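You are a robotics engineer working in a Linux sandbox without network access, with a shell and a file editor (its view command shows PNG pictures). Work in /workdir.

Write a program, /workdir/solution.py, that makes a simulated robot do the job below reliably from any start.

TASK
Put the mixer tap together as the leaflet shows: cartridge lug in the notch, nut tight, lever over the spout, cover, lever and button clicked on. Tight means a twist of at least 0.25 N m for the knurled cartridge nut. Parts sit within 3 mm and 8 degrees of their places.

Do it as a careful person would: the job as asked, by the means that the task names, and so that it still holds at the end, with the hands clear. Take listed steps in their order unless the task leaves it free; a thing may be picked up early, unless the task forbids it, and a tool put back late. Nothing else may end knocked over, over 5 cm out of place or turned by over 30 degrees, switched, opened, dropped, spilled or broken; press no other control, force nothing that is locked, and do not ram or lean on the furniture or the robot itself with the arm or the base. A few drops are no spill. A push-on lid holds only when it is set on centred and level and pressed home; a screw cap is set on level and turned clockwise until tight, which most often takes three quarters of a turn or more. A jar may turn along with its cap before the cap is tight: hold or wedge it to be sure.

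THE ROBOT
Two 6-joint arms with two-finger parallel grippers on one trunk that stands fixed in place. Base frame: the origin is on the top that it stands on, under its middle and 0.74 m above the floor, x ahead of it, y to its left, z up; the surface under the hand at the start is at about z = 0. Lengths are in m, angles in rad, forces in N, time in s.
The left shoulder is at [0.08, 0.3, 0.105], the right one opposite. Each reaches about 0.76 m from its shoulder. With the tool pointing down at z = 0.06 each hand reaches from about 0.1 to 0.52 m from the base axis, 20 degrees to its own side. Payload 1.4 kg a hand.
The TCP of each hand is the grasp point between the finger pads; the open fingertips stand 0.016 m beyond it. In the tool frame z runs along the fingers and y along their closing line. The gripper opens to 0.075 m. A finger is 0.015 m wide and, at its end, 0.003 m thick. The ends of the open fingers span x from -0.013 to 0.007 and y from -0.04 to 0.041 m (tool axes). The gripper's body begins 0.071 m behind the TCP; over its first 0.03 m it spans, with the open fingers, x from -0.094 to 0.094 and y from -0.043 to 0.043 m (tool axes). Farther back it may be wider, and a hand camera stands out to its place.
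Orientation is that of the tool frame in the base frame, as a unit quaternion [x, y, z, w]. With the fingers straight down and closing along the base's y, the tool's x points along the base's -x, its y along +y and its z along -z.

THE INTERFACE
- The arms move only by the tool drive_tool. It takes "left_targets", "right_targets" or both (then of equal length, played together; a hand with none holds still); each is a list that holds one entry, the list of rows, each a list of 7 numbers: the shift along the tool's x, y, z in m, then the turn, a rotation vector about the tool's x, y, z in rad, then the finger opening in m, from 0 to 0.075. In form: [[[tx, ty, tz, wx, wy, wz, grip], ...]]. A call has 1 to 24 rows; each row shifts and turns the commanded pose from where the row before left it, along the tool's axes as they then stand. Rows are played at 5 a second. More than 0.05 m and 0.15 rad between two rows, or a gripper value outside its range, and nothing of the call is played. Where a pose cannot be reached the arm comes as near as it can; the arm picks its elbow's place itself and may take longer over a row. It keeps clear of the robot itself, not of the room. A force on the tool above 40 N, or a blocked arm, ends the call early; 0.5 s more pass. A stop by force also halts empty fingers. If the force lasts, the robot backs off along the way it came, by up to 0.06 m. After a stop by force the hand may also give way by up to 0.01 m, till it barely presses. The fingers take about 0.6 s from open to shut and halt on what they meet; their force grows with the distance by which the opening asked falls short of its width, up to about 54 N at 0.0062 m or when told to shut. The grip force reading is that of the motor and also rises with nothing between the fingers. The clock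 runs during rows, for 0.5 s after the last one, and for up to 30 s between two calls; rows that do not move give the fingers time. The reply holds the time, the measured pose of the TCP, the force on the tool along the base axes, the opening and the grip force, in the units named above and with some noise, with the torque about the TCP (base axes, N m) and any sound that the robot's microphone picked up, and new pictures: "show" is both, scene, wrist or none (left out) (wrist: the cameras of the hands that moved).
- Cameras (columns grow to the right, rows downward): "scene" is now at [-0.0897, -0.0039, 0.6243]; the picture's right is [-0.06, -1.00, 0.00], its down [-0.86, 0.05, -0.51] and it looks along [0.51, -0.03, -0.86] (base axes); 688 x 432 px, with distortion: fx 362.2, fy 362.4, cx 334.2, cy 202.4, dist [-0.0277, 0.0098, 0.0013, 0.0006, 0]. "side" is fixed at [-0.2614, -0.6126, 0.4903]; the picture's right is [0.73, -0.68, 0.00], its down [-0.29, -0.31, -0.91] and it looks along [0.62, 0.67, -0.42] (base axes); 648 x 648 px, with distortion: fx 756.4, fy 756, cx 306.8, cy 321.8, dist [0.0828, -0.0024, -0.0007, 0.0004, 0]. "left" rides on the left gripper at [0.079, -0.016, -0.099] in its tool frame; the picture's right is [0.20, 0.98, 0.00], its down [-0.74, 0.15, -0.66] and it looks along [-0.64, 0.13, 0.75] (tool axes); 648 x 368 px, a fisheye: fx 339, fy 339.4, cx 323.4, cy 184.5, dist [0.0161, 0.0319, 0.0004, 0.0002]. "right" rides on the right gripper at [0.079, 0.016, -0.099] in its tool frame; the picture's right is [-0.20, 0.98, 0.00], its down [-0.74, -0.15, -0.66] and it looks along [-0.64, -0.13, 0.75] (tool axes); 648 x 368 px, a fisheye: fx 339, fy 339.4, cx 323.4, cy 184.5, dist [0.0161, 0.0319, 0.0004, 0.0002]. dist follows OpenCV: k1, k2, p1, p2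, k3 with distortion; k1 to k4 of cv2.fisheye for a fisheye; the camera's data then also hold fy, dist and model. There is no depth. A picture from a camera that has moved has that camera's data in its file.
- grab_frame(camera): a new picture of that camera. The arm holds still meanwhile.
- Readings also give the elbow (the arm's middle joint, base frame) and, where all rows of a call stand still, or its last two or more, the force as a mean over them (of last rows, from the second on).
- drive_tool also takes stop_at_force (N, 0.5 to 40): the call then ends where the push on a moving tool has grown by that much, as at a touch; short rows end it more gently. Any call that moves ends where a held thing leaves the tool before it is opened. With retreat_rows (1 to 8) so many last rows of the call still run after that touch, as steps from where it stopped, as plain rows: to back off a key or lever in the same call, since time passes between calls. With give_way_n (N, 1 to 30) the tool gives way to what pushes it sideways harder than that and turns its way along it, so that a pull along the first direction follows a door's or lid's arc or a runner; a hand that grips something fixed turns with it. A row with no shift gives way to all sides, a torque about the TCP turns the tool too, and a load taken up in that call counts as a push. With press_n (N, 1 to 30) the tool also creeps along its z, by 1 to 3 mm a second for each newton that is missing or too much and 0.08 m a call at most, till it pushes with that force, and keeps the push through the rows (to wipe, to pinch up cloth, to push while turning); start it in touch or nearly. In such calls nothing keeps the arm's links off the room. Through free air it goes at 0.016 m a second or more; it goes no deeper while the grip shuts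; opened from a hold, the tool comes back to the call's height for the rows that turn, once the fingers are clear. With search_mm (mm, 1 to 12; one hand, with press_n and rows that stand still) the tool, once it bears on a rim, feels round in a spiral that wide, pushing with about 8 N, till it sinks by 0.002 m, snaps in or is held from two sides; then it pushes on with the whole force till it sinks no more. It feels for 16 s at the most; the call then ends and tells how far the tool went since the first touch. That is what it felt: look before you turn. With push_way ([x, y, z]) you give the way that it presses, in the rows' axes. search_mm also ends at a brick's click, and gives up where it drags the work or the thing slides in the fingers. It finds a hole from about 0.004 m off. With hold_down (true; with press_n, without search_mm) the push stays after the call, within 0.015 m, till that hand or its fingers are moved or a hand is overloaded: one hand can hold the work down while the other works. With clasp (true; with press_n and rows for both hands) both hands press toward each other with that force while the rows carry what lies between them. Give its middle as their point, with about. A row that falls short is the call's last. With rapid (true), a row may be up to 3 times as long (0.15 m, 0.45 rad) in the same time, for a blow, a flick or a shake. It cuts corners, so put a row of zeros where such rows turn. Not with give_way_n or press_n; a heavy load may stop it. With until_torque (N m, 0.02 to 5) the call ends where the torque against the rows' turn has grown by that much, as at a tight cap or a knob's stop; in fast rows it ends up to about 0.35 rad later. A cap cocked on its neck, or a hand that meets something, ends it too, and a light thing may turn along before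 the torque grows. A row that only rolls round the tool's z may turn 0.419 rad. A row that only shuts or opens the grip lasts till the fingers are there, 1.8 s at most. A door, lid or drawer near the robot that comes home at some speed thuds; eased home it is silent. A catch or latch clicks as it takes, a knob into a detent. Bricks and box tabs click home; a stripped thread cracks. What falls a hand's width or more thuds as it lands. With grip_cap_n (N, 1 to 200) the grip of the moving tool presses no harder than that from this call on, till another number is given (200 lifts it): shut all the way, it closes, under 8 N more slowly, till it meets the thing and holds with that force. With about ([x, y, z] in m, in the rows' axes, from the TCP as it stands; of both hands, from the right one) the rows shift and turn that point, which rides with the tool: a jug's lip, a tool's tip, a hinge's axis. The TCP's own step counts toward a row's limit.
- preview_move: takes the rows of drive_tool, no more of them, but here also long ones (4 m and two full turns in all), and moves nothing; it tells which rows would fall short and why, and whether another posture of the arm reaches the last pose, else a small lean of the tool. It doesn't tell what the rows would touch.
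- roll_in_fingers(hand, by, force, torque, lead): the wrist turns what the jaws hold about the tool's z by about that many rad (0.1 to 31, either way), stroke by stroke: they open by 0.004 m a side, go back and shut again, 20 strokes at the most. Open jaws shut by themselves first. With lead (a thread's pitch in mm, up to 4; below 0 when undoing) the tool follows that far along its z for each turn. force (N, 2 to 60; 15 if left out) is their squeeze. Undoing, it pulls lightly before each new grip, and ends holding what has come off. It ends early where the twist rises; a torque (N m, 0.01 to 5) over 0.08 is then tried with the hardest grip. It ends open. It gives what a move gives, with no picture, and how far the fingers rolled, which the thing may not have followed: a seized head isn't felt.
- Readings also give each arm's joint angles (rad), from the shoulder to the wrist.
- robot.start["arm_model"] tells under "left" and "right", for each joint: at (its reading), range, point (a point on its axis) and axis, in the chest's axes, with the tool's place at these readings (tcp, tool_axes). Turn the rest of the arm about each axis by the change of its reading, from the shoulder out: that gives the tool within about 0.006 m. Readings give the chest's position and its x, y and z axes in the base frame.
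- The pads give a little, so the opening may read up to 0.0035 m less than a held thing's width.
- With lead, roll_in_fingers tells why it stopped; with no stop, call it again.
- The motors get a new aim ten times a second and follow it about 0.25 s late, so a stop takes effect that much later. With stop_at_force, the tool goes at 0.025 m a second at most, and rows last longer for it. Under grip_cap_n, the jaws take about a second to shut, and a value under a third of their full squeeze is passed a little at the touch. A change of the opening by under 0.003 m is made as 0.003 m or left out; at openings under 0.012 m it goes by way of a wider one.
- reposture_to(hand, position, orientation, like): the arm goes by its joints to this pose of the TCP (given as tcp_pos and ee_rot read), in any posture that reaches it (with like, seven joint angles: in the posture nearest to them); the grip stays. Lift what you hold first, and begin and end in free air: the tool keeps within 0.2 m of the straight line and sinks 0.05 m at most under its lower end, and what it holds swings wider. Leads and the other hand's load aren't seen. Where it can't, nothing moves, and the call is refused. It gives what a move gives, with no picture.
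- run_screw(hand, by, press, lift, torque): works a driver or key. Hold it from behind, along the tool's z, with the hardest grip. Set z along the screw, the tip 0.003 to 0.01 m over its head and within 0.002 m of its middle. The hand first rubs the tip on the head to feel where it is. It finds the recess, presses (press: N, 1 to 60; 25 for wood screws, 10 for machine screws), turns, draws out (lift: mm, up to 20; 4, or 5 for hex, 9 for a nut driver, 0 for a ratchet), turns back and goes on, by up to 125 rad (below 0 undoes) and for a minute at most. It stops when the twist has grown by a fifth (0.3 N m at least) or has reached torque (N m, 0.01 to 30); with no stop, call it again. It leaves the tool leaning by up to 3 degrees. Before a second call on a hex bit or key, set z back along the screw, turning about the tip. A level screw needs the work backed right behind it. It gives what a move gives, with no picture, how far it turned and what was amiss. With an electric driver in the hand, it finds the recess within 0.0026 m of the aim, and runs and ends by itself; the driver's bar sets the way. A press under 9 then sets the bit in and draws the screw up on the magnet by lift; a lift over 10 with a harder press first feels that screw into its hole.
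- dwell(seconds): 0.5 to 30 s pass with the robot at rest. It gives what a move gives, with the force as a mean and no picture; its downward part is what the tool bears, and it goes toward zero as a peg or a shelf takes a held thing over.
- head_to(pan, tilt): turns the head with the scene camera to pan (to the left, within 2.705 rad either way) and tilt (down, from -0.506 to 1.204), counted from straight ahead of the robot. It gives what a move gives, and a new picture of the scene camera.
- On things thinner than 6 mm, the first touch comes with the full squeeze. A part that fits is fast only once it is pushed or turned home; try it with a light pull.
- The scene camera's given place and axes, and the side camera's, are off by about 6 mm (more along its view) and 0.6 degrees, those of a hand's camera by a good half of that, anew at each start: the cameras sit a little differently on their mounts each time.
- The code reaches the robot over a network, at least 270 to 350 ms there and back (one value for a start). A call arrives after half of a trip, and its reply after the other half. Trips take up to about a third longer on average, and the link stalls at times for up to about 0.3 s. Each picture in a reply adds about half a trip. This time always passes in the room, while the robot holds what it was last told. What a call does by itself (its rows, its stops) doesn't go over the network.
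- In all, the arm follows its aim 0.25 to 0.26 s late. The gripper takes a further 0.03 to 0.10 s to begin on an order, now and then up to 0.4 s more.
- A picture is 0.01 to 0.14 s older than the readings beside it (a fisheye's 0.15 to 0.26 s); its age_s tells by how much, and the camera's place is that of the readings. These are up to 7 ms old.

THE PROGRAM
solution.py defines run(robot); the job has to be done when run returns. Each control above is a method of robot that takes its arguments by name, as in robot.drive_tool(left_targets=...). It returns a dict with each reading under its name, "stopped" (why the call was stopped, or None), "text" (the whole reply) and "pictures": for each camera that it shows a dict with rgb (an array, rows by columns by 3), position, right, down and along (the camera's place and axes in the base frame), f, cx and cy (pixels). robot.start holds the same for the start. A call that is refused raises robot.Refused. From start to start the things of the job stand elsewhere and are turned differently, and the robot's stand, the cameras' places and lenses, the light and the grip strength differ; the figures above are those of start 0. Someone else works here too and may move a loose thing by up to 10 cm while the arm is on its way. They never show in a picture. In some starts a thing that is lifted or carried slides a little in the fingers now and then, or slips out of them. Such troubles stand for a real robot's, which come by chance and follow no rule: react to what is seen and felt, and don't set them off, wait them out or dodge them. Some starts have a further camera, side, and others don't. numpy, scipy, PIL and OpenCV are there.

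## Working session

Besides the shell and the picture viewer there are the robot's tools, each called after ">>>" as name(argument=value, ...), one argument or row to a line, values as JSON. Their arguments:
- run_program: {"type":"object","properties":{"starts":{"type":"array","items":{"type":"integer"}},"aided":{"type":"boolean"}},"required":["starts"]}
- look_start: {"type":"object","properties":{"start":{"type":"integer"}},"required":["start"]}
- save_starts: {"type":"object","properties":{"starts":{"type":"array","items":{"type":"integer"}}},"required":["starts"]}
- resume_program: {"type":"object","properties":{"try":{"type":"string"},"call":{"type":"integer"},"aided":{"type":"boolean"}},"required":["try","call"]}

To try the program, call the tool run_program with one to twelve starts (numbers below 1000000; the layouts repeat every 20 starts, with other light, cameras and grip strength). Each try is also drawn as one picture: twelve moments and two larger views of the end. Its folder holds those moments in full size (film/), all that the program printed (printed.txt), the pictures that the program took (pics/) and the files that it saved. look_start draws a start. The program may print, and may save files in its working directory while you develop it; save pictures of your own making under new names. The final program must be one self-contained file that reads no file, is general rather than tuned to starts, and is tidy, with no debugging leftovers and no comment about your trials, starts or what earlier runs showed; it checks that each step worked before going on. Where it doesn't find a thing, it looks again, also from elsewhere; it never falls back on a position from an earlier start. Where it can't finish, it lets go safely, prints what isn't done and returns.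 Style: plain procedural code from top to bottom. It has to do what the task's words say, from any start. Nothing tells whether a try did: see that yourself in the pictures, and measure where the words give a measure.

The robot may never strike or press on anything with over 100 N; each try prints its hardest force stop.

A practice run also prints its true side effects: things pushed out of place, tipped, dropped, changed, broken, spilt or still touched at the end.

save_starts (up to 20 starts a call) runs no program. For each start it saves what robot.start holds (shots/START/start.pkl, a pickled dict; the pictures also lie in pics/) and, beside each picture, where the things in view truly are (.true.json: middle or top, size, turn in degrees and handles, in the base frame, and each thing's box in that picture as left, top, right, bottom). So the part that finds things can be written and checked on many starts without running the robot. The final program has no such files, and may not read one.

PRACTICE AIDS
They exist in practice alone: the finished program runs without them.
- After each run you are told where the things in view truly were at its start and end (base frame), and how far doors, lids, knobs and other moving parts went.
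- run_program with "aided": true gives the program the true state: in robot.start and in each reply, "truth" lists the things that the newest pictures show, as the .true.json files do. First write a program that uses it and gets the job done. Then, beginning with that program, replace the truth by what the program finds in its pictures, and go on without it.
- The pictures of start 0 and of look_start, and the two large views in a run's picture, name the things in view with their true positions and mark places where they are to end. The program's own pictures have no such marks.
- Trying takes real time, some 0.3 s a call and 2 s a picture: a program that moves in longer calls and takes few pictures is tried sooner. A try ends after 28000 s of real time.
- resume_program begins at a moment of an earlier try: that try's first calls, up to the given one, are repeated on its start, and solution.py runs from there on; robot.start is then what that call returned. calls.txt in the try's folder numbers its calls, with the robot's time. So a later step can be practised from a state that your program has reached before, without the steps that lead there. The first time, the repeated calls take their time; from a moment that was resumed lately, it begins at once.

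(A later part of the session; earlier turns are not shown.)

```bash
cd /workdir; cat src/e_motion.py src/f_plan.py
```

```text
# ---------------------------------------------------------------- keeping clear

LINK_BALLS = np.array([[0, 0, 0, -70, 60], [0, 0, 0, 0, 62]] + [[1, 0, 0, z, 46] for z in (60, 110, 160, 210, 264)]
                      + [[2, 20, 0, 45, 48]] + [[2, x, 0, 60, 36] for x in (75, 120, 165, 205)]
                      + [[3, 0, 0, 0, 42], [3, 0, 0, -70, 42], [3, 48, 0, -70, 50], [5, 0, 0, -45, 38],
                         [6, 79, 0, -99, 26]])  # link, place, radius
ARM_BALLS = len(LINK_BALLS)
BODY_BALLS = np.array([[x, y, -90, 26] for x in (-70, -40, -5) for y in (-22, 22)] + [[40, 0, -108, 20]])
FINGER_BALLS = np.array([[1, 1, 11, 5], [-3, 2, 0, 8], [-14, 3, -12, 10], [-2, 3, -16, 10], [-6, 8, -38, 14],
                         [-34, 6, -38, 16], [-6, 11, -60, 16], [-44, 10, -60, 18], [-76, 11, -62, 18]])
POLE = np.array([[0.03 - 0.2 * z, 0, z, 0.065 if z < 0.1 else 0.04] for z in np.arange(0.02, 0.62, 0.05)])
FOOT_PLATES = np.array([[0.07, y + aside, 0.04, 0.055] for y in (-0.3, 0.3) for aside in (-0.08, 0, 0.08)])


def other_hand(hand):
    return HANDS[hand == "left"]


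def held_by(hand):
    return next((name for name in PARTS if PARENT[name] == hand), None)


def load_balls(name):
    """Balls that fill a part, in its own axes."""
    balls = [[0, 0, z, outer] for _, _, outer, z0, z1 in SHAPES[name]["tubes"]
             for z in np.linspace(min(z0 + outer / 2, z1), max(z1 - outer / 2, z0), 2)]
    return np.array(balls + [[x * MM, 0, 19 * MM, 11 * MM] for x in (35, 55, 76) if name == "lever"])


def arm_balls(hand, q, opening, load=None):
    frames = links(hand, q)
    balls = [np.r_[put(frames[link], np.array(rest[:3]) * MM), rest[3] * MM] for link, *rest in LINK_BALLS.tolist()]
    fingers = FINGER_BALLS * MM + [0, opening / 2, 0, 0]
    own = np.vstack([BODY_BALLS * MM, fingers, fingers * [1, -1, 1, 1]])
    if load:
        carried = load_balls(load[0])
        own = np.vstack([own, np.c_[put(load[1], carried[:, :3]), carried[:, 3]]])
    return np.vstack([balls, np.c_[put(frames[6], own[:, :3]), own[:, 3]]])


def load_of(hand):
    name = held_by(hand)
    return name and (name, LOCAL[name])


def gap(some, others):
    return (np.linalg.norm(some[:, None, :3] - others[:, :3], axis=2) - some[:, 3:] - others[:, 3]).min()


def surroundings(hand, skip=(), alone=False):
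    """What an arm has to keep clear of: the things that no hand holds, the robot's trunk and the other arm."""
    things = [(SHAPES[name], inv(pose(name))) for name in ("tap", "rod stand", *PARTS)
              if name not in skip and PARENT[name] not in HANDS]
    other = other_hand(hand)
    balls = arm_balls(other, true_joints(other), NOW[other + " opening"], load_of(other))
    return things, np.vstack([POLE, FOOT_PLATES, balls[:2] if alone else balls + [0, 0, 0, 0.03]])


def safe_floor():
    """The height that the hands keep above: that of the tallest thing whose place is not known."""
    return 0.1 if missing("tap") or missing("rod stand") else 0.06 if any(map(missing, PARTS)) else TRAY_FLOOR


def clearance(hand, q, opening, around, load=None, floor=0.0):
    """The room between an arm and: the floor (for all but the fingertips, a tray's rim), the robot, the postures that
    the robot would not take, the leaflet that leans back behind the trays, and each thing."""
    balls = arm_balls(hand, q, opening, load)
    moving, radius = balls[5:, :3], balls[5:, 3]
    rim = 0.013 * (np.linalg.norm(moving - tool_at(hand, q)[:3, 3], axis=1) > 0.04 + opening / 4)
    x, y = NOW.get("leaflet", (1, 0))
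    before = (x + 0.7 * moving[:, 2] - moving[:, 0]) / np.hypot(1, 0.7)
    beside = np.maximum(np.abs(moving[:, 1] - y) - 0.215, moving[:, 2] - 0.27)
    return np.array([(moving[:, 2] - radius - rim).min() - floor, gap(balls[5:], around[1]), gap(balls[15:], balls[:6]) - 0.018,
                     min((0.3 * np.abs(q - barred).max() - 0.04 for barred in NOW[hand + " barred"]), default=1),
                     (np.maximum(before, beside) - radius).min(),
                     *((distance(model, put(T, moving)) - radius).min() for model, T in around[0])])


def route(hand, goal, room=0.025):
    """Joint waypoints to a goal. Near either end the room may be as small as it is there."""
    start, around, floor = true_joints(hand), surroundings(hand), safe_floor()
    opening = max(NOW[hand + " opening"], NOW[hand + " grip"])

    def free(q):
        return clearance(hand, q, opening, around, load_of(hand), floor)

    def needed(q):
        return np.minimum(room, np.minimum(*(there + 0.04 * np.abs(q - end).max() for end, there in ends)))

    def open_way(a, b):
        way = np.linspace(a, b, int(np.abs(a - b).max() / 0.05) + 2)
        return all(np.all(free(q) > needed(q)) for q in RANDOM.permutation(way))

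    ends = [(q, free(q) - 0.002) for q in (start, goal)]
    if open_way(start, goal):
        return [goal]
    for size in (0.15, 0.3, 0.5, 0.8):
        lift = [0, -size / 2, -size / 2, 0, 0, 0]
        ways = [[np.clip(q + lift + RANDOM.normal(0, size / 2, 6), LOWEST + 0.1, HIGHEST - 0.1) for q in middles]
                for middles in ([(start + goal) / 2], [start], [goal], [start, goal]) for _ in range(30)]
        for way in sorted(ways, key=lambda w: np.linalg.norm(np.diff([start, *w, goal], axis=0), axis=1).sum()):
            if all(map(open_way, [start] + way, way + [goal])):
                return way + [goal]
    raise Trouble(f"the {hand} arm finds no free way")


# ---------------------------------------------------------------- moving
# The joints stick: they trail their aim by DRAG, and a short kick of the aim beyond BREAKAWAY makes them creep.
# Both grow with the lever of the arm's weight.

DRAG = np.array([0.45, 1.0, 0.9, 0.95, 0.95, 1.05]) * DEG
SAG = np.array([0, 0.25, 0.1, 0, 0, 0]) * DEG
BREAKAWAY = {hand: np.array([[1.05, 2.1, 1.8, 1.8, 1.55, 1.4], [0.9, 1.9, 1.45, 1.25, 1.55, 1.45]]) * DEG for hand in HANDS}


def extra_lever(hand, q):
    """How much farther than usual the TCP stands out from each joint."""
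    return np.minimum(-point_jacobian(hand, q)[2] - [0, 0.33, 0.28, 0.04, 0, 0], 0.13)


def drag(hand, q):
    return np.maximum(DRAG + extra_lever(hand, q) * [0, 3.3 * DEG, 0, 0, 0, 0], 0.4 * DEG)


def steps_to(hand, q):
    """The steps of the tool, each short enough for a row, that take the arm's aim to these joint readings."""
    here, goal = tool_at(hand, NOW[hand + " aim"]), tool_at(hand, q)
    d = twist(inv(here) @ goal)
    count = int(max(np.linalg.norm(d[:3]) / 0.048, np.linalg.norm(d[3:]) / 0.145)) + 1
    way = [between(here, goal, i / count) for i in range(count + 1)]
    return [twist(inv(a) @ b).tolist() for a, b in zip(way, way[1:])]


def play(hand, aims, grip=None, **options):
    """Leads the arm's aim through these joint readings, at least one row for each."""
    NOW[hand + " grip"] = grip = float(np.clip(NOW[hand + " grip"] if grip is None else grip, 0, 0.075))
    rows = []
    for q in np.clip(aims, LOWEST, HIGHEST):
        rows += [[*step, grip] for step in steps_to(hand, q)]
        NOW[hand + " aim"] = q
    for first in range(0, len(rows), 24):
        reply = NOW["robot"].drive_tool(**{hand + "_targets": [rows[first:first + 24]]}, **options)
        take_reply(reply)
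        name, fell_short = held_by(hand), "out of reach" in reply["text"]
        if "snap" in reply["text"]:
            NOW["clicked"] = name
        if fell_short:
            NOW[hand + " barred"].append(true_joints(hand))
        if fell_short or reply["stopped"]:
            NOW[hand + " aim"], NOW[hand + " stopped"] = NOW[hand + " joints"], True
            if name:
                take_reply(NOW["robot"].dwell(seconds=1.5))
        if name and NOW[hand + " opening"] < WIDTH[name] - 0.006:
            lose(name)
            raise Trouble(f"the {name} slipped out of the fingers")
        if fell_short or reply["stopped"]:
            raise Trouble(f"the {hand} arm was stopped ({reply['stopped'] or 'out of reach'})")


def restate_aim(hand):
    """After a stop the arm's aim is only roughly known, so it is set anew once the hand is in free air."""
    NOW[hand + " aim"] = np.clip(rest(hand), LOWEST + 0.02, HIGHEST - 0.02)
    T = read_pose(hand, NOW[hand + " aim"])
    try:
        take_reply(NOW["robot"].reposture_to(hand=hand, position=T[:3, 3].tolist(), like=NOW["reply"][hand + "_joint angles"],
                                             orientation=Rotation.from_matrix(T[:3, :3]).as_quat().tolist()))
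    except NOW["robot"].Refused:
        pass


def rest(hand):
    """The aim at which the joints stay where they are."""
    return NOW[hand + " joints"] - SAG


def set_grip(hand, opening, **options):
    play(hand, [NOW[hand + " aim"]] * 2, opening, **options)


def aim_for(hand, q):
    """The aim that brings a joint without friction to these true angles."""
    return q - yielding(hand, q) - joint_error(hand) - SAG


def follow(hand, path, grip=None):
    """Moves through true joint angles, with the aim so far ahead as the joints drag. Where the arm then stands tells
    where its aim really is."""
    if np.isnan(path).any():
        raise Trouble(f"the {hand} arm cannot reach there")
    way = np.clip(np.diff([true_joints(hand), *path], axis=0) / (0.15 * DEG), -1, 1)
    aims = np.array([aim_for(hand, q) for q in path]) + way * BACKLASH * np.eye(6)[0]
    leads = aims + way * drag(hand, path[-1])
    play(hand, [*leads, leads[-1], aims[-1]], grip)
    miss = np.clip(rest(hand) - aims[-1], -0.75 * DEG, 0.75 * DEG) * np.abs(way[-1])
    NOW[hand + " aim"] = NOW[hand + " aim"] + 0.22 * miss


def travel(hand, goal, grip=None, room=0.025):
    """Goes to true joint angles by a free way."""
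    if joint_room(goal) < -0.1:
        raise Trouble(f"the {hand} arm cannot reach there")
    if NOW.pop(hand + " stopped", False):
        restate_aim(hand)
    path, a = [], true_joints(hand)
    for b in route(hand, goal, room):
        for count in range(1, 80):
            way = np.linspace(a, b, count + 1)
            steps = np.array([twist(inv(tool_at(hand, p)) @ tool_at(hand, q)) for p, q in zip(way, way[1:])])
            if np.linalg.norm(steps[:, :3], axis=1).max() < 0.036 and np.linalg.norm(steps[:, 3:], axis=1).max() < 0.11:
                break
        path, a = path + list(way[1:]), b
    if len(path) > 1:
        path.insert(-1, 0.3 * path[-2] + 0.7 * path[-1])
    follow(hand, path, grip)


def glide(hand, goal, step=0.008):
    """Moves the tool along a straight line."""
    start = pose(hand)
    d = twist(inv(start) @ goal)
    count = int(max(np.linalg.norm(d[:3]) / step, np.linalg.norm(d[3:]) / 0.06)) + 1
    follow(hand, [joints_near(hand, between(start, goal, (i + 1) / count)) for i in range(count)])


def kick(hand, wanted):
    """Makes the joints creep by these small angles, and learns how hard each has to be kicked."""
    before, way = NOW[hand + " joints"], np.sign(wanted) * (np.abs(wanted) > 0.04 * DEG)
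    wanted *= min(1, 0.9 * DEG / np.abs(wanted).max())
    wanted[0] += abs(way[0]) * NOW[hand + " slack"] + way[0] * BACKLASH
    entry = (way > 0).astype(int), np.arange(6)
    needed = BREAKAWAY[hand][entry] + extra_lever(hand, before) * ([0, 5, 3, 5, 0, 0] - 3 * way) * DEG
    lead = way * np.maximum(needed, 0.5 * DEG) + np.abs(way) * wanted / 0.6
    for joint in np.argsort(np.abs(wanted))[:-1]:
        if len(steps_to(hand, rest(hand) + lead)) > 1:
            lead[joint] = way[joint] = wanted[joint] = 0
    play(hand, [rest(hand) + lead, rest(hand) + wanted])
    short = way * (wanted - NOW[hand + " joints"] + before)
    BREAKAWAY[hand][entry] = np.clip(BREAKAWAY[hand][entry] + np.clip(0.5 * short, -0.3 * DEG, 0.12 * DEG), DRAG, 3.2 * DRAG)


def settle(hand, goal, within, rounds, point=np.eye(4)):
    """Creeps until a frame that rides on the tool has the goal pose, minding its place more than its turn.

    Gives how far it then is from there, in the base's axes.
    """
    for _ in range(rounds):
        here = pose(hand) @ point
        scale = np.array([1, 1, 0.7, 0.05, 0.05, 0.05])
        miss = twist(inv(here) @ goal) * scale
        if np.linalg.norm(miss) < within:
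            break
        J = scale[:, None] * (adjoint(inv(here)) @ jacobian(hand, true_joints(hand)))
        cost = np.diag([0.02, 0.02, 0.02, 0.008, 0.008, 0.004]) * min(1, 1.5 * MM / np.linalg.norm(miss))
        kick(hand, np.linalg.solve(J.T @ J + cost ** 2, J.T @ miss))
    return (pose(hand) @ point - goal)[:3, 3]


STIFFNESS = np.array([70, 80, 80, 15, 15, 15])  # N m for each radian by which a joint lags its aim


def bear(hand, tools, spot, force, hold=2, **options):
    """Leads the tool through these poses while it pushes down at a spot with this force."""
    path = np.array([joints_for(hand, tool) for tool in tools])
    way = np.clip(np.diff(path, axis=0, prepend=path[:1]) / (0.15 * DEG), -1, 1)
    load = np.r_[0, 0, -force, -force * spot[1], force * spot[0], 0]
    aims = [aim_for(hand, q) + jacobian(hand, q).T @ load / STIFFNESS for q in path]
    play(hand, [*(aims + way * 0.85 * DRAG)] + aims[-1:] * hold, **options)


# ---------------------------------------------------------------- choosing grips and views

def by_part(*values, unit=MM):
    return {name: np.multiply(value, unit) for name, value in zip(PARTS, values)}


#                  seal, cartridge, nut, cover, lever, button, rod
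TIPS = by_part(5.5, 29, 8, 12, 7, 3, 82)  # the height of the fingertips on the part
WIDTH = by_part(34.5, 24.2, 50.4, 57.2, 42, 19, 13.4)  # its width there
SQUEEZE = by_part(25, 40, 25, 200, 200, 200, 200, unit=1)  # the most that the fingers press on it, in newtons
RIM = by_part(112, 112, 154, 154, 154, 169, 72)  # the height on the tap at which its foot meets the first rim
RELEASE = by_part(108.5, 96, 107.5, 100, 138, 163, 58)  # that at which it is let go
SEAT = by_part(84, 96, 108, 100, 138, 163, 35)  # that at which it comes to rest
TUBE = -44 * MM
PARKED = {hand: np.array([side * 0.35, -0.1, 1.1, 1.35, 0, 0]) for hand, side in zip(HANDS, (1, -1))}


def seat(name, height):
    """The pose on the tap of a part whose foot is at this height."""
    return shift(TUBE if name == "rod" else 0, 0, height)


def grip_frame(name, yaw, lean):
    """The pose of a leaning tool in the axes of the part that it holds."""
    height = TIPS[name] + 0.005 * np.cos(lean) + max(0.0055 * np.sin(lean) + 0.001, -0.009 * np.sin(lean))
    return upright(0, 0, height, yaw) @ turn(1, -lean) @ DOWN @ shift(-0.002, 0, -0.010)


def open_for(name, play_room):
    return min(WIDTH[name] + play_room, 0.075)


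def ease(hand, tool, rise, opening, around):
    """How comfortably an arm holds a pose and rises from it: above 0 where it has room to spare."""
    joints = [joints_for(hand, shift(z=z) @ tool) for z in (0, rise)]
    room = (min(map(joint_room, joints)) - 0.07) / 0.23
    if room < -0.3:
        return -1.0
    free = (min(clearance(hand, q, opening, around, floor=-0.005).min() for q in joints) - 0.002) / 0.01
    low, high = sorted((min(room, 1), min(free, 1)))
    return low * (1 + 0.3 * max(high, 0))


def ease_to_take(hand, name, tool, around):
    return ease(hand, tool, 0.045, open_for(name, 0.026), around)


def best_goal(hand, name, grip, goals, around):
    """The ease and the one of these poses at which a hand with this grip best lets a part go."""
    rises = [RIM[name] + 0.015 - goal[2, 3] if goal[2, 3] > 0.04 else 0.045 for goal in goals]
    eases = [ease(hand, goal @ grip, rise, open_for(name, 0.01), around) for goal, rise in zip(goals, rises)]
    return max(zip(eases, goals), key=lambda option: option[0], default=(-1.0, None))


def turned_every_way(T):
    return [T @ turn(2, yaw * DEG) for yaw in range(0, 360, 10)]


def goals_on_tap(name):
    T = pose("tap") @ seat(name, RELEASE[name])
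    return [T] if name in KEYED else turned_every_way(T)


def grips(name, place):
    """The leans and grips for a part that has this pose. One that lies is taken slantwise from its top end, so that
    the hand can turn it upright."""
    if lying(place):
        down = np.arctan2(-place[2, 1], -place[2, 0])
        return [(lean, grip_frame(name, down + np.pi * (lean < 0), lean)) for lean in np.r_[-85:-44:5, 45:86:5] * DEG]
    return [(lean, grip_frame(name, yaw, lean)) for lean in np.arange(10, 56, 5) * DEG
            for yaw in np.arange(0, 360, 10) * DEG if name != "lever" or abs(np.sin(yaw)) < 0.55]


def choose_grip(name, place, goals):
    """The worth, hand and grip that do best for bringing a part from a pose to one of the goals."""
    best = 0, None, None
    for hand in HANDS:
        around, put_ease = surroundings(hand, skip=(name,), alone=True), {}
        for lean, grip in grips(name, place):
            take_ease = ease_to_take(hand, name, place @ grip, around)
            if take_ease > 0:
                if lean not in put_ease or name in KEYED:
                    put_ease[lean] = best_goal(hand, name, grip, goals, around)[0]
                worth = min(take_ease, put_ease[lean]) + 0.1 * max(take_ease, put_ease[lean]) + 1.5 - abs(lean)
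                if put_ease[lean] > 0 and worth > best[0]:
                    best = worth, hand, grip
    return best


def free_spots(name):
    """For each tray, the place on it with the most room for a part; for the rod, its stand."""
    if name == "rod":
        return [pose("rod stand")]
    spots = []
    for tray in TRAYS:
        grid = put(pose(tray), np.array([(x, y, 15) for x in (-50, -25, 0, 25, 50) for y in (-30, 0, 30)]) * MM)
        room = np.min([distance(model, put(T, grid)) for model, T in surroundings("left", skip=(name,))[0]], 0)
        best = np.argmax(np.minimum(room, 0.11) - 0.2 * np.linalg.norm(grid - pose(tray)[:3, 3], axis=1))
        spots.append(shift(*grid[best, :2], TRAY_FLOOR))
    return spots


def standing_places(name):
    return [T for spot in free_spots(name) for T in turned_every_way(spot)]


def best_starts(name, places, goals, nearly):
    """The places from which a part can be brought to one of the goals nearly as well as from the best."""
    worths = [choose_grip(name, place, goals)[0] for place in places]
    return [place for place, worth in zip(places, worths) if worth > nearly * max(worths)]


def stopovers(name):
    """Standing places on the way to the tap."""
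    places = [spot @ turn(2, yaw * DEG) for spot in free_spots(name) for yaw in range(0, 360, 30 if name in KEYED else 360)]
    places = best_starts(name, places, goals_on_tap(name), 0.75)
    return places if name in KEYED else [T for place in places for T in turned_every_way(place)]


def lying_stopovers(name):
    """Lying places on the way to a standing one."""
    places = standing_places(name)
    return best_starts(name, [T @ on_its_side(name) for T in places[::3] if name in ROLLING], places, 0.6)


def viewing_joints(hand, spot, away, worth):
    """Joint angles at which a hand's camera sees a spot past its fingers, from about this far away.

    Among the poses with room around them it takes the one of most worth(way, q), `way` pointing to the camera.
    Where the spot is too near the arm's foot, the camera is aimed beyond it.
    """
    around, floor = surroundings(hand), safe_floor()
    for beyond in (0, 0.05, 0.1):
        draws, options = RANDOM.uniform((-np.pi, 0.15, -1.5, 0.9, 0.05), (np.pi, 1.4, 1.5, 1.5, 0.3), (5000, 5)), []
        for bearing, height, roll, far, aside in draws:
            toward = shift(beyond) @ upright(*spot, bearing) @ turn(1, np.pi / 2 + height) @ turn(2, np.pi / 2 + roll)
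            q = joints_for(hand, toward @ shift(z=-far * away) @ turn(0, -aside) @ inv(LOCAL[hand + " camera"]))
            if joint_room(q) > 0.1:
                options.append((worth(-toward[:3, 2], q) - far, q))
        for _, q in sorted(options, key=lambda option: -option[0]):
            if clearance(hand, q, 0.075, around, floor=floor).min() > 0.03:
                return q
    raise Trouble(f"the {hand} hand finds no viewpoint")
```

```bash
cd /workdir; cat src/g_steps.py
```

```text
# ---------------------------------------------------------------- looking about

def park(hand):
    if np.abs(true_joints(hand) - PARKED[hand]).max() > 0.1:
        travel(hand, PARKED[hand], 0 if held_by(hand) else 0.075)


def free_hand_near(spot):
    hand = HANDS[int(spot[1] < 0)]
    return other_hand(hand) if held_by(hand) else hand


def view(hand, spot, away=0.28, worth=None):
    """Takes a hand's camera to a viewpoint on a spot, by default one high up and unlike the last. Gives the picture."""
    def fresh(way, q):
        return way[2] + min(1.5, *(np.linalg.norm(q - before) for before in NOW[hand + " views"][-4:]))

    park(other_hand(hand))
    NOW[hand + " views"].append(viewing_joints(hand, spot, away, worth or fresh))
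    travel(hand, NOW[hand + " views"][-1], 0.075, 0.035)
    return photograph(hand)


def find_trays_and_tap():
    """Looks with the scene camera; where that is not enough, with the arms out of the way and the head turned."""
    robot = NOW["robot"]
    look("scene")
    for pan in (0, 0.3, -0.3):
        if not any(map(missing, (*TRAYS, "tap"))):
            return
        for hand in HANDS:
            park(hand)
        picture = robot.head_to(pan=pan, tilt=0.95)["pictures"]["scene"]
        place_scene_camera(picture)
        look("scene", picture=picture)
    if "leaflet" not in NOW:
        raise Trouble("the trays are not to be seen")


def calibrate():
    """Learns the errors of each arm from a few unlike views of its tray and of the tap."""
    find_trays_and_tap()
    for hand in HANDS:
        while len(NOW[hand + " views"]) < 4:
            name = "tap" if len(NOW[hand + " views"]) == 2 and not missing("tap") else hand + " tray"
            picture = view(hand, pose(name)[:3, 3])
            fit(picture, hand + " camera", [hand + " fingers"])
            look(hand, picture=picture)


def survey(needed):
    """Makes sure where everything is. What is missing is sought from new viewpoints: first where it was last seen,
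    then all over the table, and at last with the farther hand."""
    find_trays_and_tap()
    middle = np.array([NOW["leaflet"][0] - 0.17, NOW["leaflet"][1]])
    for attempt in range(9):
        lost = [name for name in ("tap", *PARTS) if PARENT[name] is None and missing(name)]
        if not lost:
            return
        spot = middle + [0, (0.25, -0.25, 0)[attempt % 3]]
        if attempt < 3 and LOST_AT[lost[0]]:
            spot = LOST_AT[lost[0]][-1][:2]
        elif attempt < 3 and lost[0] in PARTS:
            spot = middle + [0, 0.25 if lost[0] in PARTS[:3] else -0.25]
        hand = free_hand_near(spot if attempt < 6 else -spot)
        look(hand, picture=view(hand, (*spot, 0.02)))
    for name in ("tap", needed):
        if missing(name):
            raise Trouble(f"the {name} is not to be found")


def find_lug():
    """Looks at the cartridge from one side after another till its black lug shows against the white."""
    angles, sides = np.arange(0, 360, 5) * DEG, []
    outward = np.c_[-np.cos(angles), -np.sin(angles), 0 * angles]

    def new_side(way, q):
        return min(np.linalg.norm(way - side) for side in sides or [(0, np.sign(spot[1]), 0)]) - abs(way[2] - 0.7)

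    for attempt in range(6):
        spot = put(pose("cartridge"), np.array([0, 0, 0.02]))
        hand = free_hand_near(spot + [0, 0.12 * (-1) ** (attempt // 2), 0])
        picture = view(hand, spot, 0.2, new_side)
        look(hand, "cartridge", picture)
        points, seen = outward * 0.0176 + [0, 0, 0.019], relative("cartridge", hand + " camera")
        way = inv(seen)[:3, 3] - points
        facing = np.sum(outward * way, 1) > 0.3 * np.linalg.norm(way, axis=1)
        facing &= unhidden(hand + " camera", "cartridge", put(pose("cartridge"), points))
        light = colours(picture, project(picture, put(seen, points))[None], 0.7)[0].mean(1)
        dark = facing & (light < 0.4 * np.median(light[facing]) if facing.any() else False)
        if dark.sum() >= 3:
            turned = np.angle(np.exp(1j * angles[dark]).sum())
            believe("cartridge", PARENT["cartridge"], LOCAL["cartridge"] @ turn(2, turned), spread(5, 0.5, 0.5, 6))
            return look(hand, "cartridge", picture)
        towards = pose(hand + " camera")[:3, 3] - spot
        sides.append(towards / np.linalg.norm(towards))
    raise Trouble("the cartridge's lug is not to be seen")


# ---------------------------------------------------------------- handling a part

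def rise(hand, height=0.045):
    glide(hand, shift(z=height) @ pose(hand), 0.012)


def reach_for(name, hand, grip):
    """Brings the open fingers round a part from above."""
    def tool(height):
        return shift(z=height) @ pose(name) @ grip

    needed = PARENT[name] or name
    park(other_hand(hand))
    travel(hand, joints_near(hand, tool(0.045)), open_for(name, 0.026))
    look(hand, needed)
    if missing(name) or ease_to_take(hand, name, tool(0), surroundings(hand, skip=(name,), alone=True)) < -0.3:
        raise Trouble(f"there is no room to grip the {name}")
    glide(hand, tool(0.002))
    look(hand, needed)
    settle(hand, tool(0), 1.0 * MM, 8)
    if np.abs(settle(hand, tool(0), 2.5 * MM, 4)).max() > 3.5 * MM:
        raise Trouble(f"the fingers do not get round the {name}")


def fetch(name):
    """Picks a part up with a grip that leads to the tap, or else to a stopover. One that lies has to be stood up first."""
    NOW["taken lying"] = lying(pose(name))
    if name == "cartridge" and not NOW["taken lying"]:
        find_lug()
    for goals in (standing_places, lying_stopovers) if NOW["taken lying"] else (goals_on_tap, stopovers, standing_places):
        _, hand, grip = choose_grip(name, pose(name), goals(name))
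        if hand:
            break
    else:
        lose(name)
        raise Trouble(f"the {name} is out of reach")
    loosen(name, spread(0, 0, 0, 4))
    reach_for(name, hand, grip)
    set_grip(hand, 0, grip_cap_n=float(SQUEEZE[name]))
    if abs(NOW[hand + " opening"] - WIDTH[name] + 0.001) > 0.004:
        lose(name)
        raise Trouble(f"the fingers missed the {name}")
    rehang(name, hand)
    NOW["clicked"], NOW["taken with"] = None, pose(hand)
    LOCAL[name] = shift(y=-put(LOCAL[name], np.array([0, 0, TIPS[name] + 0.005]))[1]) @ LOCAL[name]
    loosen(name, spread(0.7, 0.4, 1.2, 1.5))
    rise(hand)
    look(hand)


def move_to(name, goal, within, rounds):
    """Creeps until a held part has this pose. Gives how far aside it then is."""
    return np.linalg.norm(settle(PARENT[name], goal, within, rounds, LOCAL[name])[:2])


def tool_for(name, goal):
    return goal @ inv(LOCAL[name])


def let_go(name, hand):
    set_grip(hand, open_for(name, 0.01))
    rise(hand)


def set_down(name):
    """Puts a held part on a tray, at a stopover if it can, or else back where it was taken."""
    hand = PARENT[name]
    for goals in (stopovers, standing_places, lying_stopovers):
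        comfort, goal = best_goal(hand, name, inv(LOCAL[name]), goals(name), surroundings(hand, alone=True))
        if comfort > -0.25:
            break
    else:
        goal = NOW["taken with"] @ LOCAL[name]
    park(other_hand(hand))
    travel(hand, joints_near(hand, tool_for(name, shift(z=0.045) @ goal)))
    look(hand)
    move_to(name, shift(z=0.04) @ goal, 1.0 * MM, 5)
    glide(hand, tool_for(name, shift(z=0.005) @ goal))
    move_to(name, goal, 1.0 * MM, 6)
    suppose(name, goal, 2)
    let_go(name, hand)
    look(hand, name)


# ---------------------------------------------------------------- fitting a part to the tap

#                  seal, cartridge, nut, cover, lever, button, rod
NARROWS = by_part([], [], [120], [131], [], [], [])  # heights short of a further narrow rim
TOUCH = by_part(108.5, 102.5, 107.5, 101, 138, 163, 58)  # the height down to which a part goes without a push
CLICKING = ("cover", "lever", "button")
NUT_PITCH, NUT_TRAVEL = 1.5 * MM, 4.5 * MM
PECKS = np.array([(0, 0), (1.5, 0), (-1.5, 0), (0, 1.3), (0, -1.3), (3, 0), (-3, 0), (1.8, 1.5), (-1.8, -1.5), (1.8, -1.5),
                  (-1.8, 1.5)]) * MM  # along and across the line of sight


def over_seat(name, height):
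    """The pose of a held part over its place, with its foot at this height. A round one keeps its yaw."""
    T = shift(*NOW["aside"]) @ pose("tap") @ seat(name, height)
    return T if name in KEYED else T @ turn(2, heading(pose(name)) - heading(T))


def height_on_tap(name):
    return relative(name, "tap")[2, 3]


def look_across(name):
    """Lets the free hand look at a held part from the side, since the holder's own camera judges its distance poorly."""
    def side_on(way, q):
        eye = (tool_at(hand, q) @ LOCAL[hand + " camera"])[:3, 3]
        return abs(way @ pose(PARENT[name])[:3, 1]) + unhidden(hand + " camera", name, points, eye).mean()

    hand = other_hand(PARENT[name])
    points = put(pose("tap") @ seat(name, RIM[name]), np.outer([0.002, 0.01, 0.02], [0, 0, 1]))
    with suppress(Trouble):
        travel(hand, viewing_joints(hand, points[1], 0.2, side_on), 0.075, 0.035)
    look(hand)
    park(hand)


def line_up(name, height):
    """Brings a held part exactly over its place."""
    NOW["aside"] = 0, 0
    glide(PARENT[name], tool_for(name, over_seat(name, height + 0.005)), 0.005)
    move_to(name, over_seat(name, height), 1.0 * MM, 4)
    look(PARENT[name], "tap")
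    if name == "rod":
        look_across(name)
    move_to(name, over_seat(name, height), 0.5 * MM, 10)
    if move_to(name, over_seat(name, height), 1.0 * MM, 6) > 1.2 * MM:
        raise Trouble(f"the {name} does not line up")


def creep_down(name):
    """Gives whether a held part goes down without catching on a rim."""
    top = height_on_tap(name)
    for height in np.linspace(top, TOUCH[name], int(abs(top - TOUCH[name]) / 0.0025) + 2)[1:]:
        for rounds in (3, 2):
            move_to(name, over_seat(name, height), 0.6 * MM, rounds)
            if height_on_tap(name) < height + 0.003:
                break
        else:
            return False
    return True


def lower(name):
    """Lowers a held part. Where it catches, it is lifted, looked at again and tried a little to one side after another.

    If none of that helps, what is believed about the part and the tap is given up.
    """
    hand = PARENT[name]
    if creep_down(name):
        return
    above = height_on_tap(name) + 0.004
    move_to(name, over_seat(name, above), 0.6 * MM, 5)
    look(hand, "tap")
    look_across(name)
    x, y = (pose(name) - pose(hand + " camera"))[:2, 3]
    for peck in PECKS:
        NOW["aside"] = turn(2, np.arctan2(y, x))[:2, :2] @ peck
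        move_to(name, over_seat(name, above), 0.5 * MM, 8)
        if creep_down(name):
            return
    if name != "rod":
        rise(hand)
        set_down(name)
        lose(name)
    lose("tap")
    raise Trouble(f"the {name} catches on the way in")


def push_home(name, forces, twists=(0, 0)):
    """Pushes a held part down ever harder, turning it by these degrees, till it clicks. Then it eases off, lest the
    arm spring forward when the fingers open."""
    hand, goal = PARENT[name], over_seat(name, height_on_tap(name))
    tools = [tool_for(name, goal @ turn(2, angle * DEG)) for angle in twists]
    try:
        for force in forces:
            bear(hand, tools, goal[:3, 3], force)
            if NOW.get("clicked") == name:
                break
    finally:
        bear(hand, tools[-1:], goal[:3, 3], force / 2, hold=0)
        bear(hand, tools[-1:], goal[:3, 3], 0)


def sits_right(name, height):
    miss = np.abs(twist(inv(seat(name, height)) @ relative(name, "tap")))
    return miss[:3].max() < 0.0025 and tilt(LOCAL[name]) < 6 * DEG and (name not in KEYED or miss[5] < 7 * DEG)


def confirm(name, hand, height):
    """Sees that a part which has been let go sits at its place, from further viewpoints if need be."""
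    for attempt in range(4):
        picture = view(hand, put(pose(name), np.array([0, 0, TIPS[name]])), 0.22) if attempt else photograph(hand)
        found = look(hand, picture=picture)
        if missing("tap"):
            survey(name)
        elif share(found.get(name, [])) > FOUND:
            if not sits_right(name, height):
                raise Trouble(f"the {name} does not sit right")
            return
    lose(name)
    raise Trouble(f"the {name} is not on the tap")


def fit_part(name):
    """Brings a part from wherever it is to its place on the tap."""
    survey(name)
    if PARENT[name] == "tap" and sits_right(name, SEAT[name]) and (name not in CLICKING or NOW.get("clicked") == name):
        return confirm(name, free_hand_near(pose("tap")[:3, 3]), SEAT[name])
    if PARENT[name] not in HANDS:
        fetch(name)
    hand = PARENT[name]
    comfort, goal = best_goal(hand, name, inv(LOCAL[name]), goals_on_tap(name), surroundings(hand, alone=True))
    if comfort < -0.25 or NOW["taken lying"]:
        set_down(name)
        raise Trouble(f"no grip on the {name} leads to the tap")
    park(other_hand(hand))
    travel(hand, joints_near(hand, tool_for(name, shift(z=RIM[name] + 0.02 - RELEASE[name]) @ goal)))
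    look(hand, "tap")
    for height in (RIM[name] + 0.004, *NARROWS[name]):
        line_up(name, height)
    lower(name)
    if name == "rod":
        look_across(name)
        if np.linalg.norm((relative(name, "tap") - seat(name, 0))[:2, 3]) > 0.005:
            raise Trouble("the rod is beside its tube")
    if name == "cartridge":
        push_home(name, (8,), (0, 3, 5, 2, -2, -3, 0))
        if height_on_tap(name) > SEAT[name] + 0.005:
            push_home(name, (8,), (0, 3, 6, 9, 12, 6, 0, -3, -6, -9, -4, 0))
        push_home(name, (18, 22), (0, 3, 5, 2, -2, -3, 0))
    if name in CLICKING:
        push_home(name, range(10, 41, 5))
        if NOW.get("clicked") != name:
            raise Trouble(f"the {name} does not click")
    believe(name, "tap", seat(name, SEAT[name]), spread(1, 3, 1.5, 4))
    let_go(name, hand)
    confirm(name, hand, SEAT[name])


def twist_on_tap(hand):
    """The torque about the tap's axis that holds the hand back from turning clockwise."""
    reply, arm = NOW["reply"], pose(hand)[:3, 3] - pose("tap")[:3, 3]
    return reply[hand + "_ft_torque"][2] + np.cross(arm, reply[hand + "_wrist_force"])[2]


def nut_seat():
    """The pose of the nut on the tap, as far down as it has been screwed."""
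    return seat("nut", SEAT["nut"] - min(NUT_PITCH * NOW["nut turned"] / (2 * np.pi), NUT_TRAVEL))


def nut_tool(yaw, lean):
    return shift(*(pose("tap") @ nut_seat())[:3, 3]) @ grip_frame("nut", yaw, lean)


def longest_stroke():
    """The hand, the lean and the first and last yaw of the longest stroke that an arm can make round the nut."""
    yaws, best = np.arange(150, -151, -5) * DEG, (0, None)
    for hand in HANDS:
        around = surroundings(hand, skip=("nut", "cartridge"), alone=True)
        for lean in np.arange(15, 46, 5) * DEG:
            start = 0
            for i, yaw in enumerate(yaws):
                if ease(hand, nut_tool(yaw, lean), -0.004, 0.066, around) < 0.05:
                    start = i + 1
                elif yaws[start] - yaw - 2 * lean + 2 > best[0]:
                    best = yaws[start] - yaw - 2 * lean + 2, (hand, lean, yaws[start], yaw)
    if best[1] is None or best[1][2] - best[1][3] < 0.5:
        raise Trouble("no arm has room to turn the nut")
    return best[1]


def screw_nut():
    """Runs the nut down in strokes of the whole arm about the tap's axis, the last of it in short steps till it is tight."""
    def hand_yaw():
        return heading(pose(hand) @ inv(grip_frame("nut", 0, lean)))

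    def sweep(to):
        return [nut_tool(yaw, lean) for yaw in np.linspace(hand_yaw(), to, int(abs(hand_yaw() - to) / 0.13) + 2)]

    def regrip(yaw):
        play(hand, [rest(hand)], 0.066)
        if NOW.pop(hand + " stopped", False):
            restate_aim(hand)
        follow(hand, [joints_for(hand, T) for T in sweep(yaw)[1:]])
        look(hand, "tap")
        settle(hand, nut_tool(yaw, lean), 1.5 * MM, 5)
        set_grip(hand, 0, grip_cap_n=200)
        if abs(NOW[hand + " opening"] - WIDTH["nut"]) > 0.004:
            raise Trouble("the fingers missed the nut")
        return hand_yaw()

    survey("nut")
    NOW.setdefault("nut turned", 0.0)
    hand, lean, first, last = longest_stroke()
    around = surroundings(hand, skip=("nut",), alone=True)
    tool = max((nut_tool(yaw, lean) for yaw in np.linspace(first, last, 9)), key=lambda T: ease_to_take(hand, "nut", T, around))
    reach_for("nut", hand, inv(pose("nut")) @ tool)
    axis, free_run = pose("tap")[:3, 3], 2 * np.pi * (NUT_TRAVEL / NUT_PITCH - 0.25)
    running, tight = True, False
    while not tight:
        if NOW["nut turned"] > 2 * free_run:
            raise Trouble("the nut does not get tight")
        believe("nut", "tap", nut_seat(), spread(0.5, 1.5, 0.5, 1))
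        yaw = start = regrip(first)
        if running and NOW["nut turned"] < free_run - 0.3:
            try:
                bear(hand, sweep(max(last, yaw - free_run + NOW["nut turned"])), axis, 1.5, hold=0, until_torque=0.6)
            except Trouble:
                running = False
        else:
            twists = []
            while yaw > last + 0.1 and not tight:
                growth = twists[-1] - min(np.median(twists[:5]), 0.2) if twists else 0.1
                tight, step = growth > 0.45, (7 if growth < 0.1 else 1.5) * DEG
                if not tight:
                    bear(hand, [nut_tool(yaw, lean), nut_tool(yaw - step, lean)], axis, 1.5, hold=0)
                    yaw -= step
                    twists.append(twist_on_tap(hand))
        NOW["nut turned"] += start - hand_yaw()
    play(hand, [rest(hand)])
    play(hand, [rest(hand)] * 2, 0.066)
    believe("nut", "tap", seat("nut", SEAT["nut"] - NUT_TRAVEL), spread(1, 3, 1.5, 4))
    loosen("tap", spread(0.5, 0, 0, 1))
    rise(hand)
    confirm("nut", hand, SEAT["nut"] - NUT_TRAVEL)


# ---------------------------------------------------------------- the job

def back_off(hand):
    """Takes a hand up from whatever it is at."""
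    room = clearance(hand, true_joints(hand), NOW[hand + " opening"], surroundings(hand), load_of(hand))
    if room.min() < 0.03 and pose(hand)[2, 3] < 0.2:
        play(hand, [rest(hand)] * 2)
        if not held_by(hand):
            set_grip(hand, NOW[hand + " opening"] + 0.014)
        rise(hand)


def persist(step, *arguments):
    """Tries a step till it works out, each time from where things then are."""
    failures = Trouble, NOW["robot"].Refused
    for _ in range(12):
        try:
            return step(*arguments)
        except failures as trouble:
            last = trouble
        for hand in HANDS:
            with suppress(*failures):
                back_off(hand)
    raise Trouble(last)


def clear_hands():
    for hand in HANDS:
        if held_by(hand):
            set_down(held_by(hand))
        park(hand)


def run(robot):
    begin(robot)
    to_do = list(PARTS)
    try:
        persist(calibrate)
        for name in PARTS:
            persist(fit_part, name)
            if name == "nut":
                persist(screw_nut)
            to_do.remove(name)
    except Trouble as trouble:
        print(f"Not done: {', '.join(to_do)}, since {trouble}.")
    try:
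        persist(clear_hands)
    except Trouble as trouble:
        print(f"The hands are not clear, since {trouble}.")
```

```bash
cd /workdir; cat src/dbg.py; cat dev/lie6.py; cat dev/env.py; ls runs/036_start133 runs/036_start133/dbg | head -80
```

```text
# ================================================================ DEV ONLY
import pickle, time, os, functools, traceback
np.set_printoptions(precision=2, suppress=True, linewidth=220)
TRUE_NAME={'tap':'tap body','seal':'seal plate','cartridge':'tap cartridge','rod':'waste rod','nut':'knurled cartridge nut','cover':'dome cover','lever':'tap lever','button':'lever button','left tray':'green cartridge tray','right tray':'green lever tray'}
DBG=dict(calls=0,truth={},log=[],pics=0,t0=time.time(),draw=True,save=True,file=None,depth=0)
def say(*a,loud=False):
    if DBG.get("mute"): return
    s=' '.join(map(str,a))
    if DBG['file']: DBG['file'].write(f"c{DBG['calls']} "+'  '*DBG['depth']+s+'\n'); DBG['file'].flush()
    if loud or DBG.get('loud'): print(f"c{DBG['calls']}",s)
def true_pose(name,truth=None):
    t=(truth or DBG['truth'])[TRUE_NAME[name]]; yaw=np.radians(t['yaw']-90); c=np.array(t['centre']); c[2]=t['foot_top_z'][0]
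    return upright(*c,yaw)@shift({'tap':-0.0243,'lever':-0.0325,'cartridge':0.0015}.get(name,0))
class Spy:
    def __init__(s,robot): s.r=robot; s.start=robot.start; s.Refused=robot.Refused; s.note(robot.start)
    def note(s,r):
        DBG['fresh']=[t['name'] for t in r.get('truth') or []]
        for t in r.get('truth') or []: DBG['truth'][t['name']]=t
    def __getattr__(s,n):
        def f(**k):
            try: r=getattr(s.r,n)(**k)
            except s.Refused as e: say('REFUSED',n,str(e)[:200],loud=True); raise
            DBG['calls']+=1; s.note(r)
            extra=[l for l in r['text'].split('\n') if l.strip() and not l.startswith(('left_','right_','chest','head','time_s')) and 'joints allow' not in l]
            if extra and n not in('grab_frame','head_to'): say('!',n,' | '.join(extra)[:260],loud=not('snap' in extra[0] or 'torque grew' in extra[0]))
            DBG['log'].append(dict(n=n,call=DBG['calls'],k=k,r={a:b for a,b in r.items() if a!='pictures'},aim={h:NOW.get(h+' aim') for h in HANDS}))
            return r
        return f
def state():
    import copy
    return copy.deepcopy(dict(NOW={k:v for k,v in NOW.items() if k not in('robot','reply')},COVARIANCE=COVARIANCE,PARENT=PARENT,LOCAL=LOCAL,JOINT_ERROR=JOINT_ERROR,BREAKAWAY=BREAKAWAY,LOST_AT=LOST_AT,calls=DBG['calls'],truth=DBG['truth'],fresh=DBG.get('fresh'),reply={k:v for k,v in NOW['reply'].items() if k!='pictures'}))
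def checkpoint(tag):
    if not DBG['save']: return
    pickle.dump(state(),open(f'cp_{DBG["calls"]}.pkl','wb')); pickle.dump(DBG['log'],open('log.pkl','wb'))
    say(f"== {tag}: sim {NOW['reply']['time_s']:.0f}s real {time.time()-DBG['t0']:.0f}s cpu {time.process_time():.0f}s pics {DBG['pics']}",loud=tag=='end')
def restore(s,robot=None):
    import copy
    s=pickle.load(open(s,'rb')) if isinstance(s,str) else copy.deepcopy(s)
    NOW.clear(); NOW.update(s['NOW']); NOW['robot']=robot; NOW['reply']=s['reply']; COVARIANCE[:]=s['COVARIANCE']
    for k in ('PARENT','LOCAL','JOINT_ERROR','BREAKAWAY'): globals()[k].clear(); globals()[k].update(s.get(k,{}))
    LOST_AT.update({n:[] for n in THINGS}); LOST_AT.update(s.get('LOST_AT',{n:[np.r_[v,0.01]] for n,v in s.get('LAST_SEEN',{}).items()}))
    for h in HANDS: NOW.setdefault(h+' barred',[])
    NOW.setdefault('taken lying',False); NOW.setdefault('aside',(0,0))
    DBG['calls']=s['calls']; DBG['truth']=s['truth']; DBG['fresh']=s.get('fresh') or []
    for h in HANDS: SHAPES[h+' fingers']=finger_shape(NOW[h+' opening'])
def drawing(picture,camera,names,scale=1.5):
    im=cv2.resize(picture['rgb'][:,:,::-1],None,fx=scale,fy=scale,interpolation=cv2.INTER_CUBIC)
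    for n in names:
        if missing(n): continue
        seen=relative(n,camera+' camera'); rows=visible_edges(picture,camera+' camera',n,seen)
        for u in project(picture,put(seen,rows[:,:3])): cv2.circle(im,tuple((((u+0.5)*scale-0.5)*16).astype(int).tolist()),14,(255,0,255),-1,cv2.LINE_AA,4)
    return im[::-1,::-1].copy() if camera in HANDS else im
def mmdeg(d): return np.r_[d[:3]/MM,d[3:]/DEG]
def sds(C): return mmdeg(np.sqrt(np.abs(np.diag(C))))
def err(name):
    if name not in TRUE_NAME or TRUE_NAME[name] not in DBG.get('fresh',()) or missing(name): return ''
    T=true_pose(name); P=pose(name)
    return f" e{((P-T)[:3,3]/MM).round(1)}"+(f" y{wrap(heading(P)-heading(T))/DEG:.0f}" if name in(*KEYED,'tap') else '')+f" t{tilt(P)/DEG:.0f}/{DBG['truth'][TRUE_NAME[name]]['tilt']}"
def where(name): return 'missing' if missing(name) else f"{pose(name)[:3,3].round(3).tolist()} yaw {heading(pose(name))/DEG:.0f} tilt {tilt(pose(name))/DEG:.0f}"
def from_truth(robot):
    for n in TRUE_NAME:
        T=true_pose(n)
        if 'tray' in n: T=upright(*T[:2,3],0)
        believe(n,None,T,spread(1,0.2,0.1,1) if n not in PARTS else spread(1,0.3,0.2,2))
    believe('rod stand',None,LOCAL['rod'].copy(),spread(1,0.3,0.2,2)); NOW["leaflet"]=(pose(TRAYS[0])+pose(TRAYS[1]))[:2,3]/2+[0.147,0]
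def rel(name):
    d=mmdeg(twist(relative(name,'tap'))); h=PARENT[name] if PARENT[name] in HANDS else 'left'; r=NOW['reply']
    return f"rel {d[:3].round(1)} tilt {tilt(relative(name,'tap'))/DEG:.1f} yaw {heading(relative(name,'tap'))/DEG:.1f} F {r.get(h+'_wrist_force')} w {r.get(h+'_gripper_width')}"
def around(name):
    def deco(g):
        f=globals()[name]; globals()[name]=lambda *a,**k: g(f,*a,**k)
    return deco
@around('look')
def _(f,camera,needed=None,picture=None):
    picture=picture or photograph(camera); k=DBG['pics']; DBG['pics']+=1; before=state(); out={}; t=time.process_time()
    if DBG['save']:
        os.makedirs('dbg',exist_ok=True)
        pickle.dump(dict(state=before,camera=camera,needed=needed,picture={a:b for a,b in picture.items() if isinstance(a,str)}),open(f'dbg/{k:03d}.pkl','wb'))
    try: out=f(camera,needed,picture); return out
    finally:
        if DBG['save']: cv2.imwrite(f'dbg/{k:03d}.jpg',drawing(picture,camera,THINGS))
        say(f'pic {k} {camera} {time.process_time()-t:.1f}s:','|'.join(f'{n[:7]} {share(s):.2f}/{len(s)}{err(n) if n in(needed,DBG.get("part")) else ""}' for n,s in out.items()))
@around('search')
def _(f,picture,camera,name):
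    f(picture,camera,name)
    if not missing(name): say('found',name,where(name),err(name),loud=bool(LOST_AT[name]))
@around('lose')
def _(f,name): say('LOSE',name,where(name),'pic',DBG['pics']-1,loud=True); f(name)
@around('track')
def _(f,picture,camera,name):
    before=LOCAL[name]; out=f(picture,camera,name); d=mmdeg(twist(LOCAL[name]@inv(before))); d[:3]=(LOCAL[name]-before)[:3,3]/MM
    if np.abs(d[:3]).max()>2 or np.abs(d[3:]).max()>3 or share(out.get(name,[]))<FOUND: say('SLID',name,d.round(1),f'{share(out.get(name,[])):.2f} pic',DBG['pics']-1,loud=True)
    if TRUE_NAME[name] in DBG.get('fresh',()):
        t=DBG['truth'][TRUE_NAME[name]]; e=(pose(name)-true_pose(name))[:3,3]/MM
        if np.abs(e).max()>3 or abs(t['tilt']-tilt(pose(name))/DEG)>3.5: say('BADFIT',name,err(name),'pic',DBG['pics']-1,loud=True)
    return out
def _step(n):
    @around(n)
    def _(f,*a,**k):
        if n in('fit_part','screw_nut','calibrate','clear_hands'): DBG['part']=a[0] if a else 'nut'; checkpoint(n+str(a))
        say(n,*[x for x in a if isinstance(x,(str,float,int))]); DBG['depth']+=1
        try: out=f(*a,**k)
        except Trouble as e:
            if DBG['depth']==1: say('TROUBLE',n,*a[:1],e,loud=True)
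            raise
        finally: DBG['depth']-=1
        if n in('line_up','lower','push_home','confirm','look_across'): say('->',rel(a[0]))
        if n=='creep_down' and not out: say('CAUGHT',a[0],(np.array(NOW['aside'])/MM).round(1),rel(a[0])[:24],loud=True)
        if n=='find_lug': say('->',where('cartridge'))
        if n=='screw_nut': say('nut turns',round(NOW['nut turned']/2/np.pi,2),'twist',DBG.get('twist'),loud=True)
        return out
for n in('fit_part','screw_nut','calibrate','clear_hands','fetch','find_lug','set_down','line_up','lower','push_home','confirm','back_off','look_across','creep_down'): _step(n)
@around('reach_for')
def _(f,name,hand,grip):
    T=pose(name)@grip; say('grip',name,hand,f'lean {np.arccos(-T[2,2])/DEG:.0f} yaw {np.arctan2(-T[1,0],-T[0,0])/DEG:.0f}'); f(name,hand,grip)
@around('longest_stroke')
def _(f): o=f(); say('stroke',o[0],np.array(o[1:])/DEG); return o
@around('bear')
def _(f,hand,tools,spot,force,**k):
    try: return f(hand,tools,spot,force,**k)
    finally:
        if held_by(hand): say('bear',force,len(tools),rel(held_by(hand)))
        else: DBG['twist']=round(twist_on_tap(hand),2); say('turn',len(tools),f"{NOW['nut turned']/2/np.pi:.2f}",f'yaw {heading(pose(hand)@DOWN)/DEG:.1f} twist',DBG['twist'])
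@around('run')
def _(f,robot):
    DBG['file']=open('log.txt','w')
    try: (globals().get('main') or f)(Spy(robot))
    finally: checkpoint('end')
exec(open("/workdir/dev/env.py").read()); DBG['mute']=1
for run,name in [a.split(':') for a in sys.argv[1:]]:
    f=sorted(glob.glob(f'/workdir/runs/{run}/cp_*.pkl'),key=lambda s:int(s.split('_')[-1][:-4]))[-1]; restore(f); place=pose(name)
    for h in HANDS: NOW[h+' barred']=[]
    sp=standing_places(name); L=[T@on_its_side(name) for T in sp[::3]]; W=[choose_grip(name,T,sp) for T in L]
    print(run,where(name),[T[:2,3].round(2).tolist() for T in free_spots(name)],[(int(T[1,3]*100),round(np.arctan2(T[1,2],T[0,2])/DEG),round(w[0],1),w[1][0]) for T,w in zip(L,W) if w[0]])
    L=[T for T,w in zip(L,W) if w[0]]
    for hand in HANDS:
        around=surroundings(hand,skip=(name,),alone=True); line=hand[0]+': '
        for lean,grip in grips(name,place):
            T=place@grip; q=joints_for(hand,T); room=joint_room(q)
            if room>-0.1:
                c=clearance(hand,q,open_for(name,0.026),around,floor=-0.005)
                line+=f'{lean/DEG:.0f}:r{room:.2f} c{c.min()*1000:.0f}/{c.argmin()} p{best_goal(hand,name,grip,L,around)[0]:.1f} s{best_goal(hand,name,grip,sp,around)[0]:.1f} | '
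        print(line)
import glob,sys
sys.path.insert(0,'/workdir/dev')
exec(''.join(open(f).read() for f in sorted(glob.glob('/workdir/src/[a-z]_*.py')))+open('/workdir/src/dbg.py').read())
from sheet import tile
DBG['save']=False
class Fake:
    Refused=KeyError
    def __init__(s,n):
        import json
        s.start=pickle.load(open(f'/workdir/shots/{n}/start.pkl','rb'))
        s.start['truth']=[t for c in('left','right','side','scene') for t in json.load(open(f'/workdir/shots/{n}/pics/000_{c}.true.json'))['things']]
def fresh(n):
    NOW.clear(); COVARIANCE[:]=0; PARENT.clear(); LOCAL.clear(); LOST_AT.update({n:[] for n in THINGS}); DBG['truth']={}
    for k in JOINT_ERROR: JOINT_ERROR[k][:]=0
    r=Spy(Fake(n)); begin(r); return r
runs/036_start133:
calls.txt
cp_0.pkl
cp_102.pkl
cp_128.pkl
cp_157.pkl
cp_182.pkl
cp_19.pkl
cp_210.pkl
cp_237.pkl
cp_265.pkl
cp_266.pkl
cp_64.pkl
cp_78.pkl
cp_82.pkl
cp_86.pkl
cp_92.pkl
cp_96.pkl
dbg
film
film.png
log.pkl
log.txt
pics
printed.txt
solution.py

runs/036_start133/dbg:
000.jpg
000.pkl
001.jpg
001.pkl
002.jpg
002.pkl
003.jpg
003.pkl
004.jpg
004.pkl
005.jpg
005.pkl
006.jpg
006.pkl
007.jpg
007.pkl
008.jpg
008.pkl
009.jpg
009.pkl
010.jpg
010.pkl
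011.jpg
011.pkl
012.jpg
012.pkl
013.jpg
013.pkl
014.jpg
014.pkl
015.jpg
015.pkl
016.jpg
016.pkl
017.jpg
017.pkl
018.jpg
018.pkl
019.jpg
019.pkl
020.jpg
020.pkl
021.jpg
021.pkl
022.jpg
022.pkl
023.jpg
023.pkl
024.jpg
024.pkl
025.jpg
025.pkl
```

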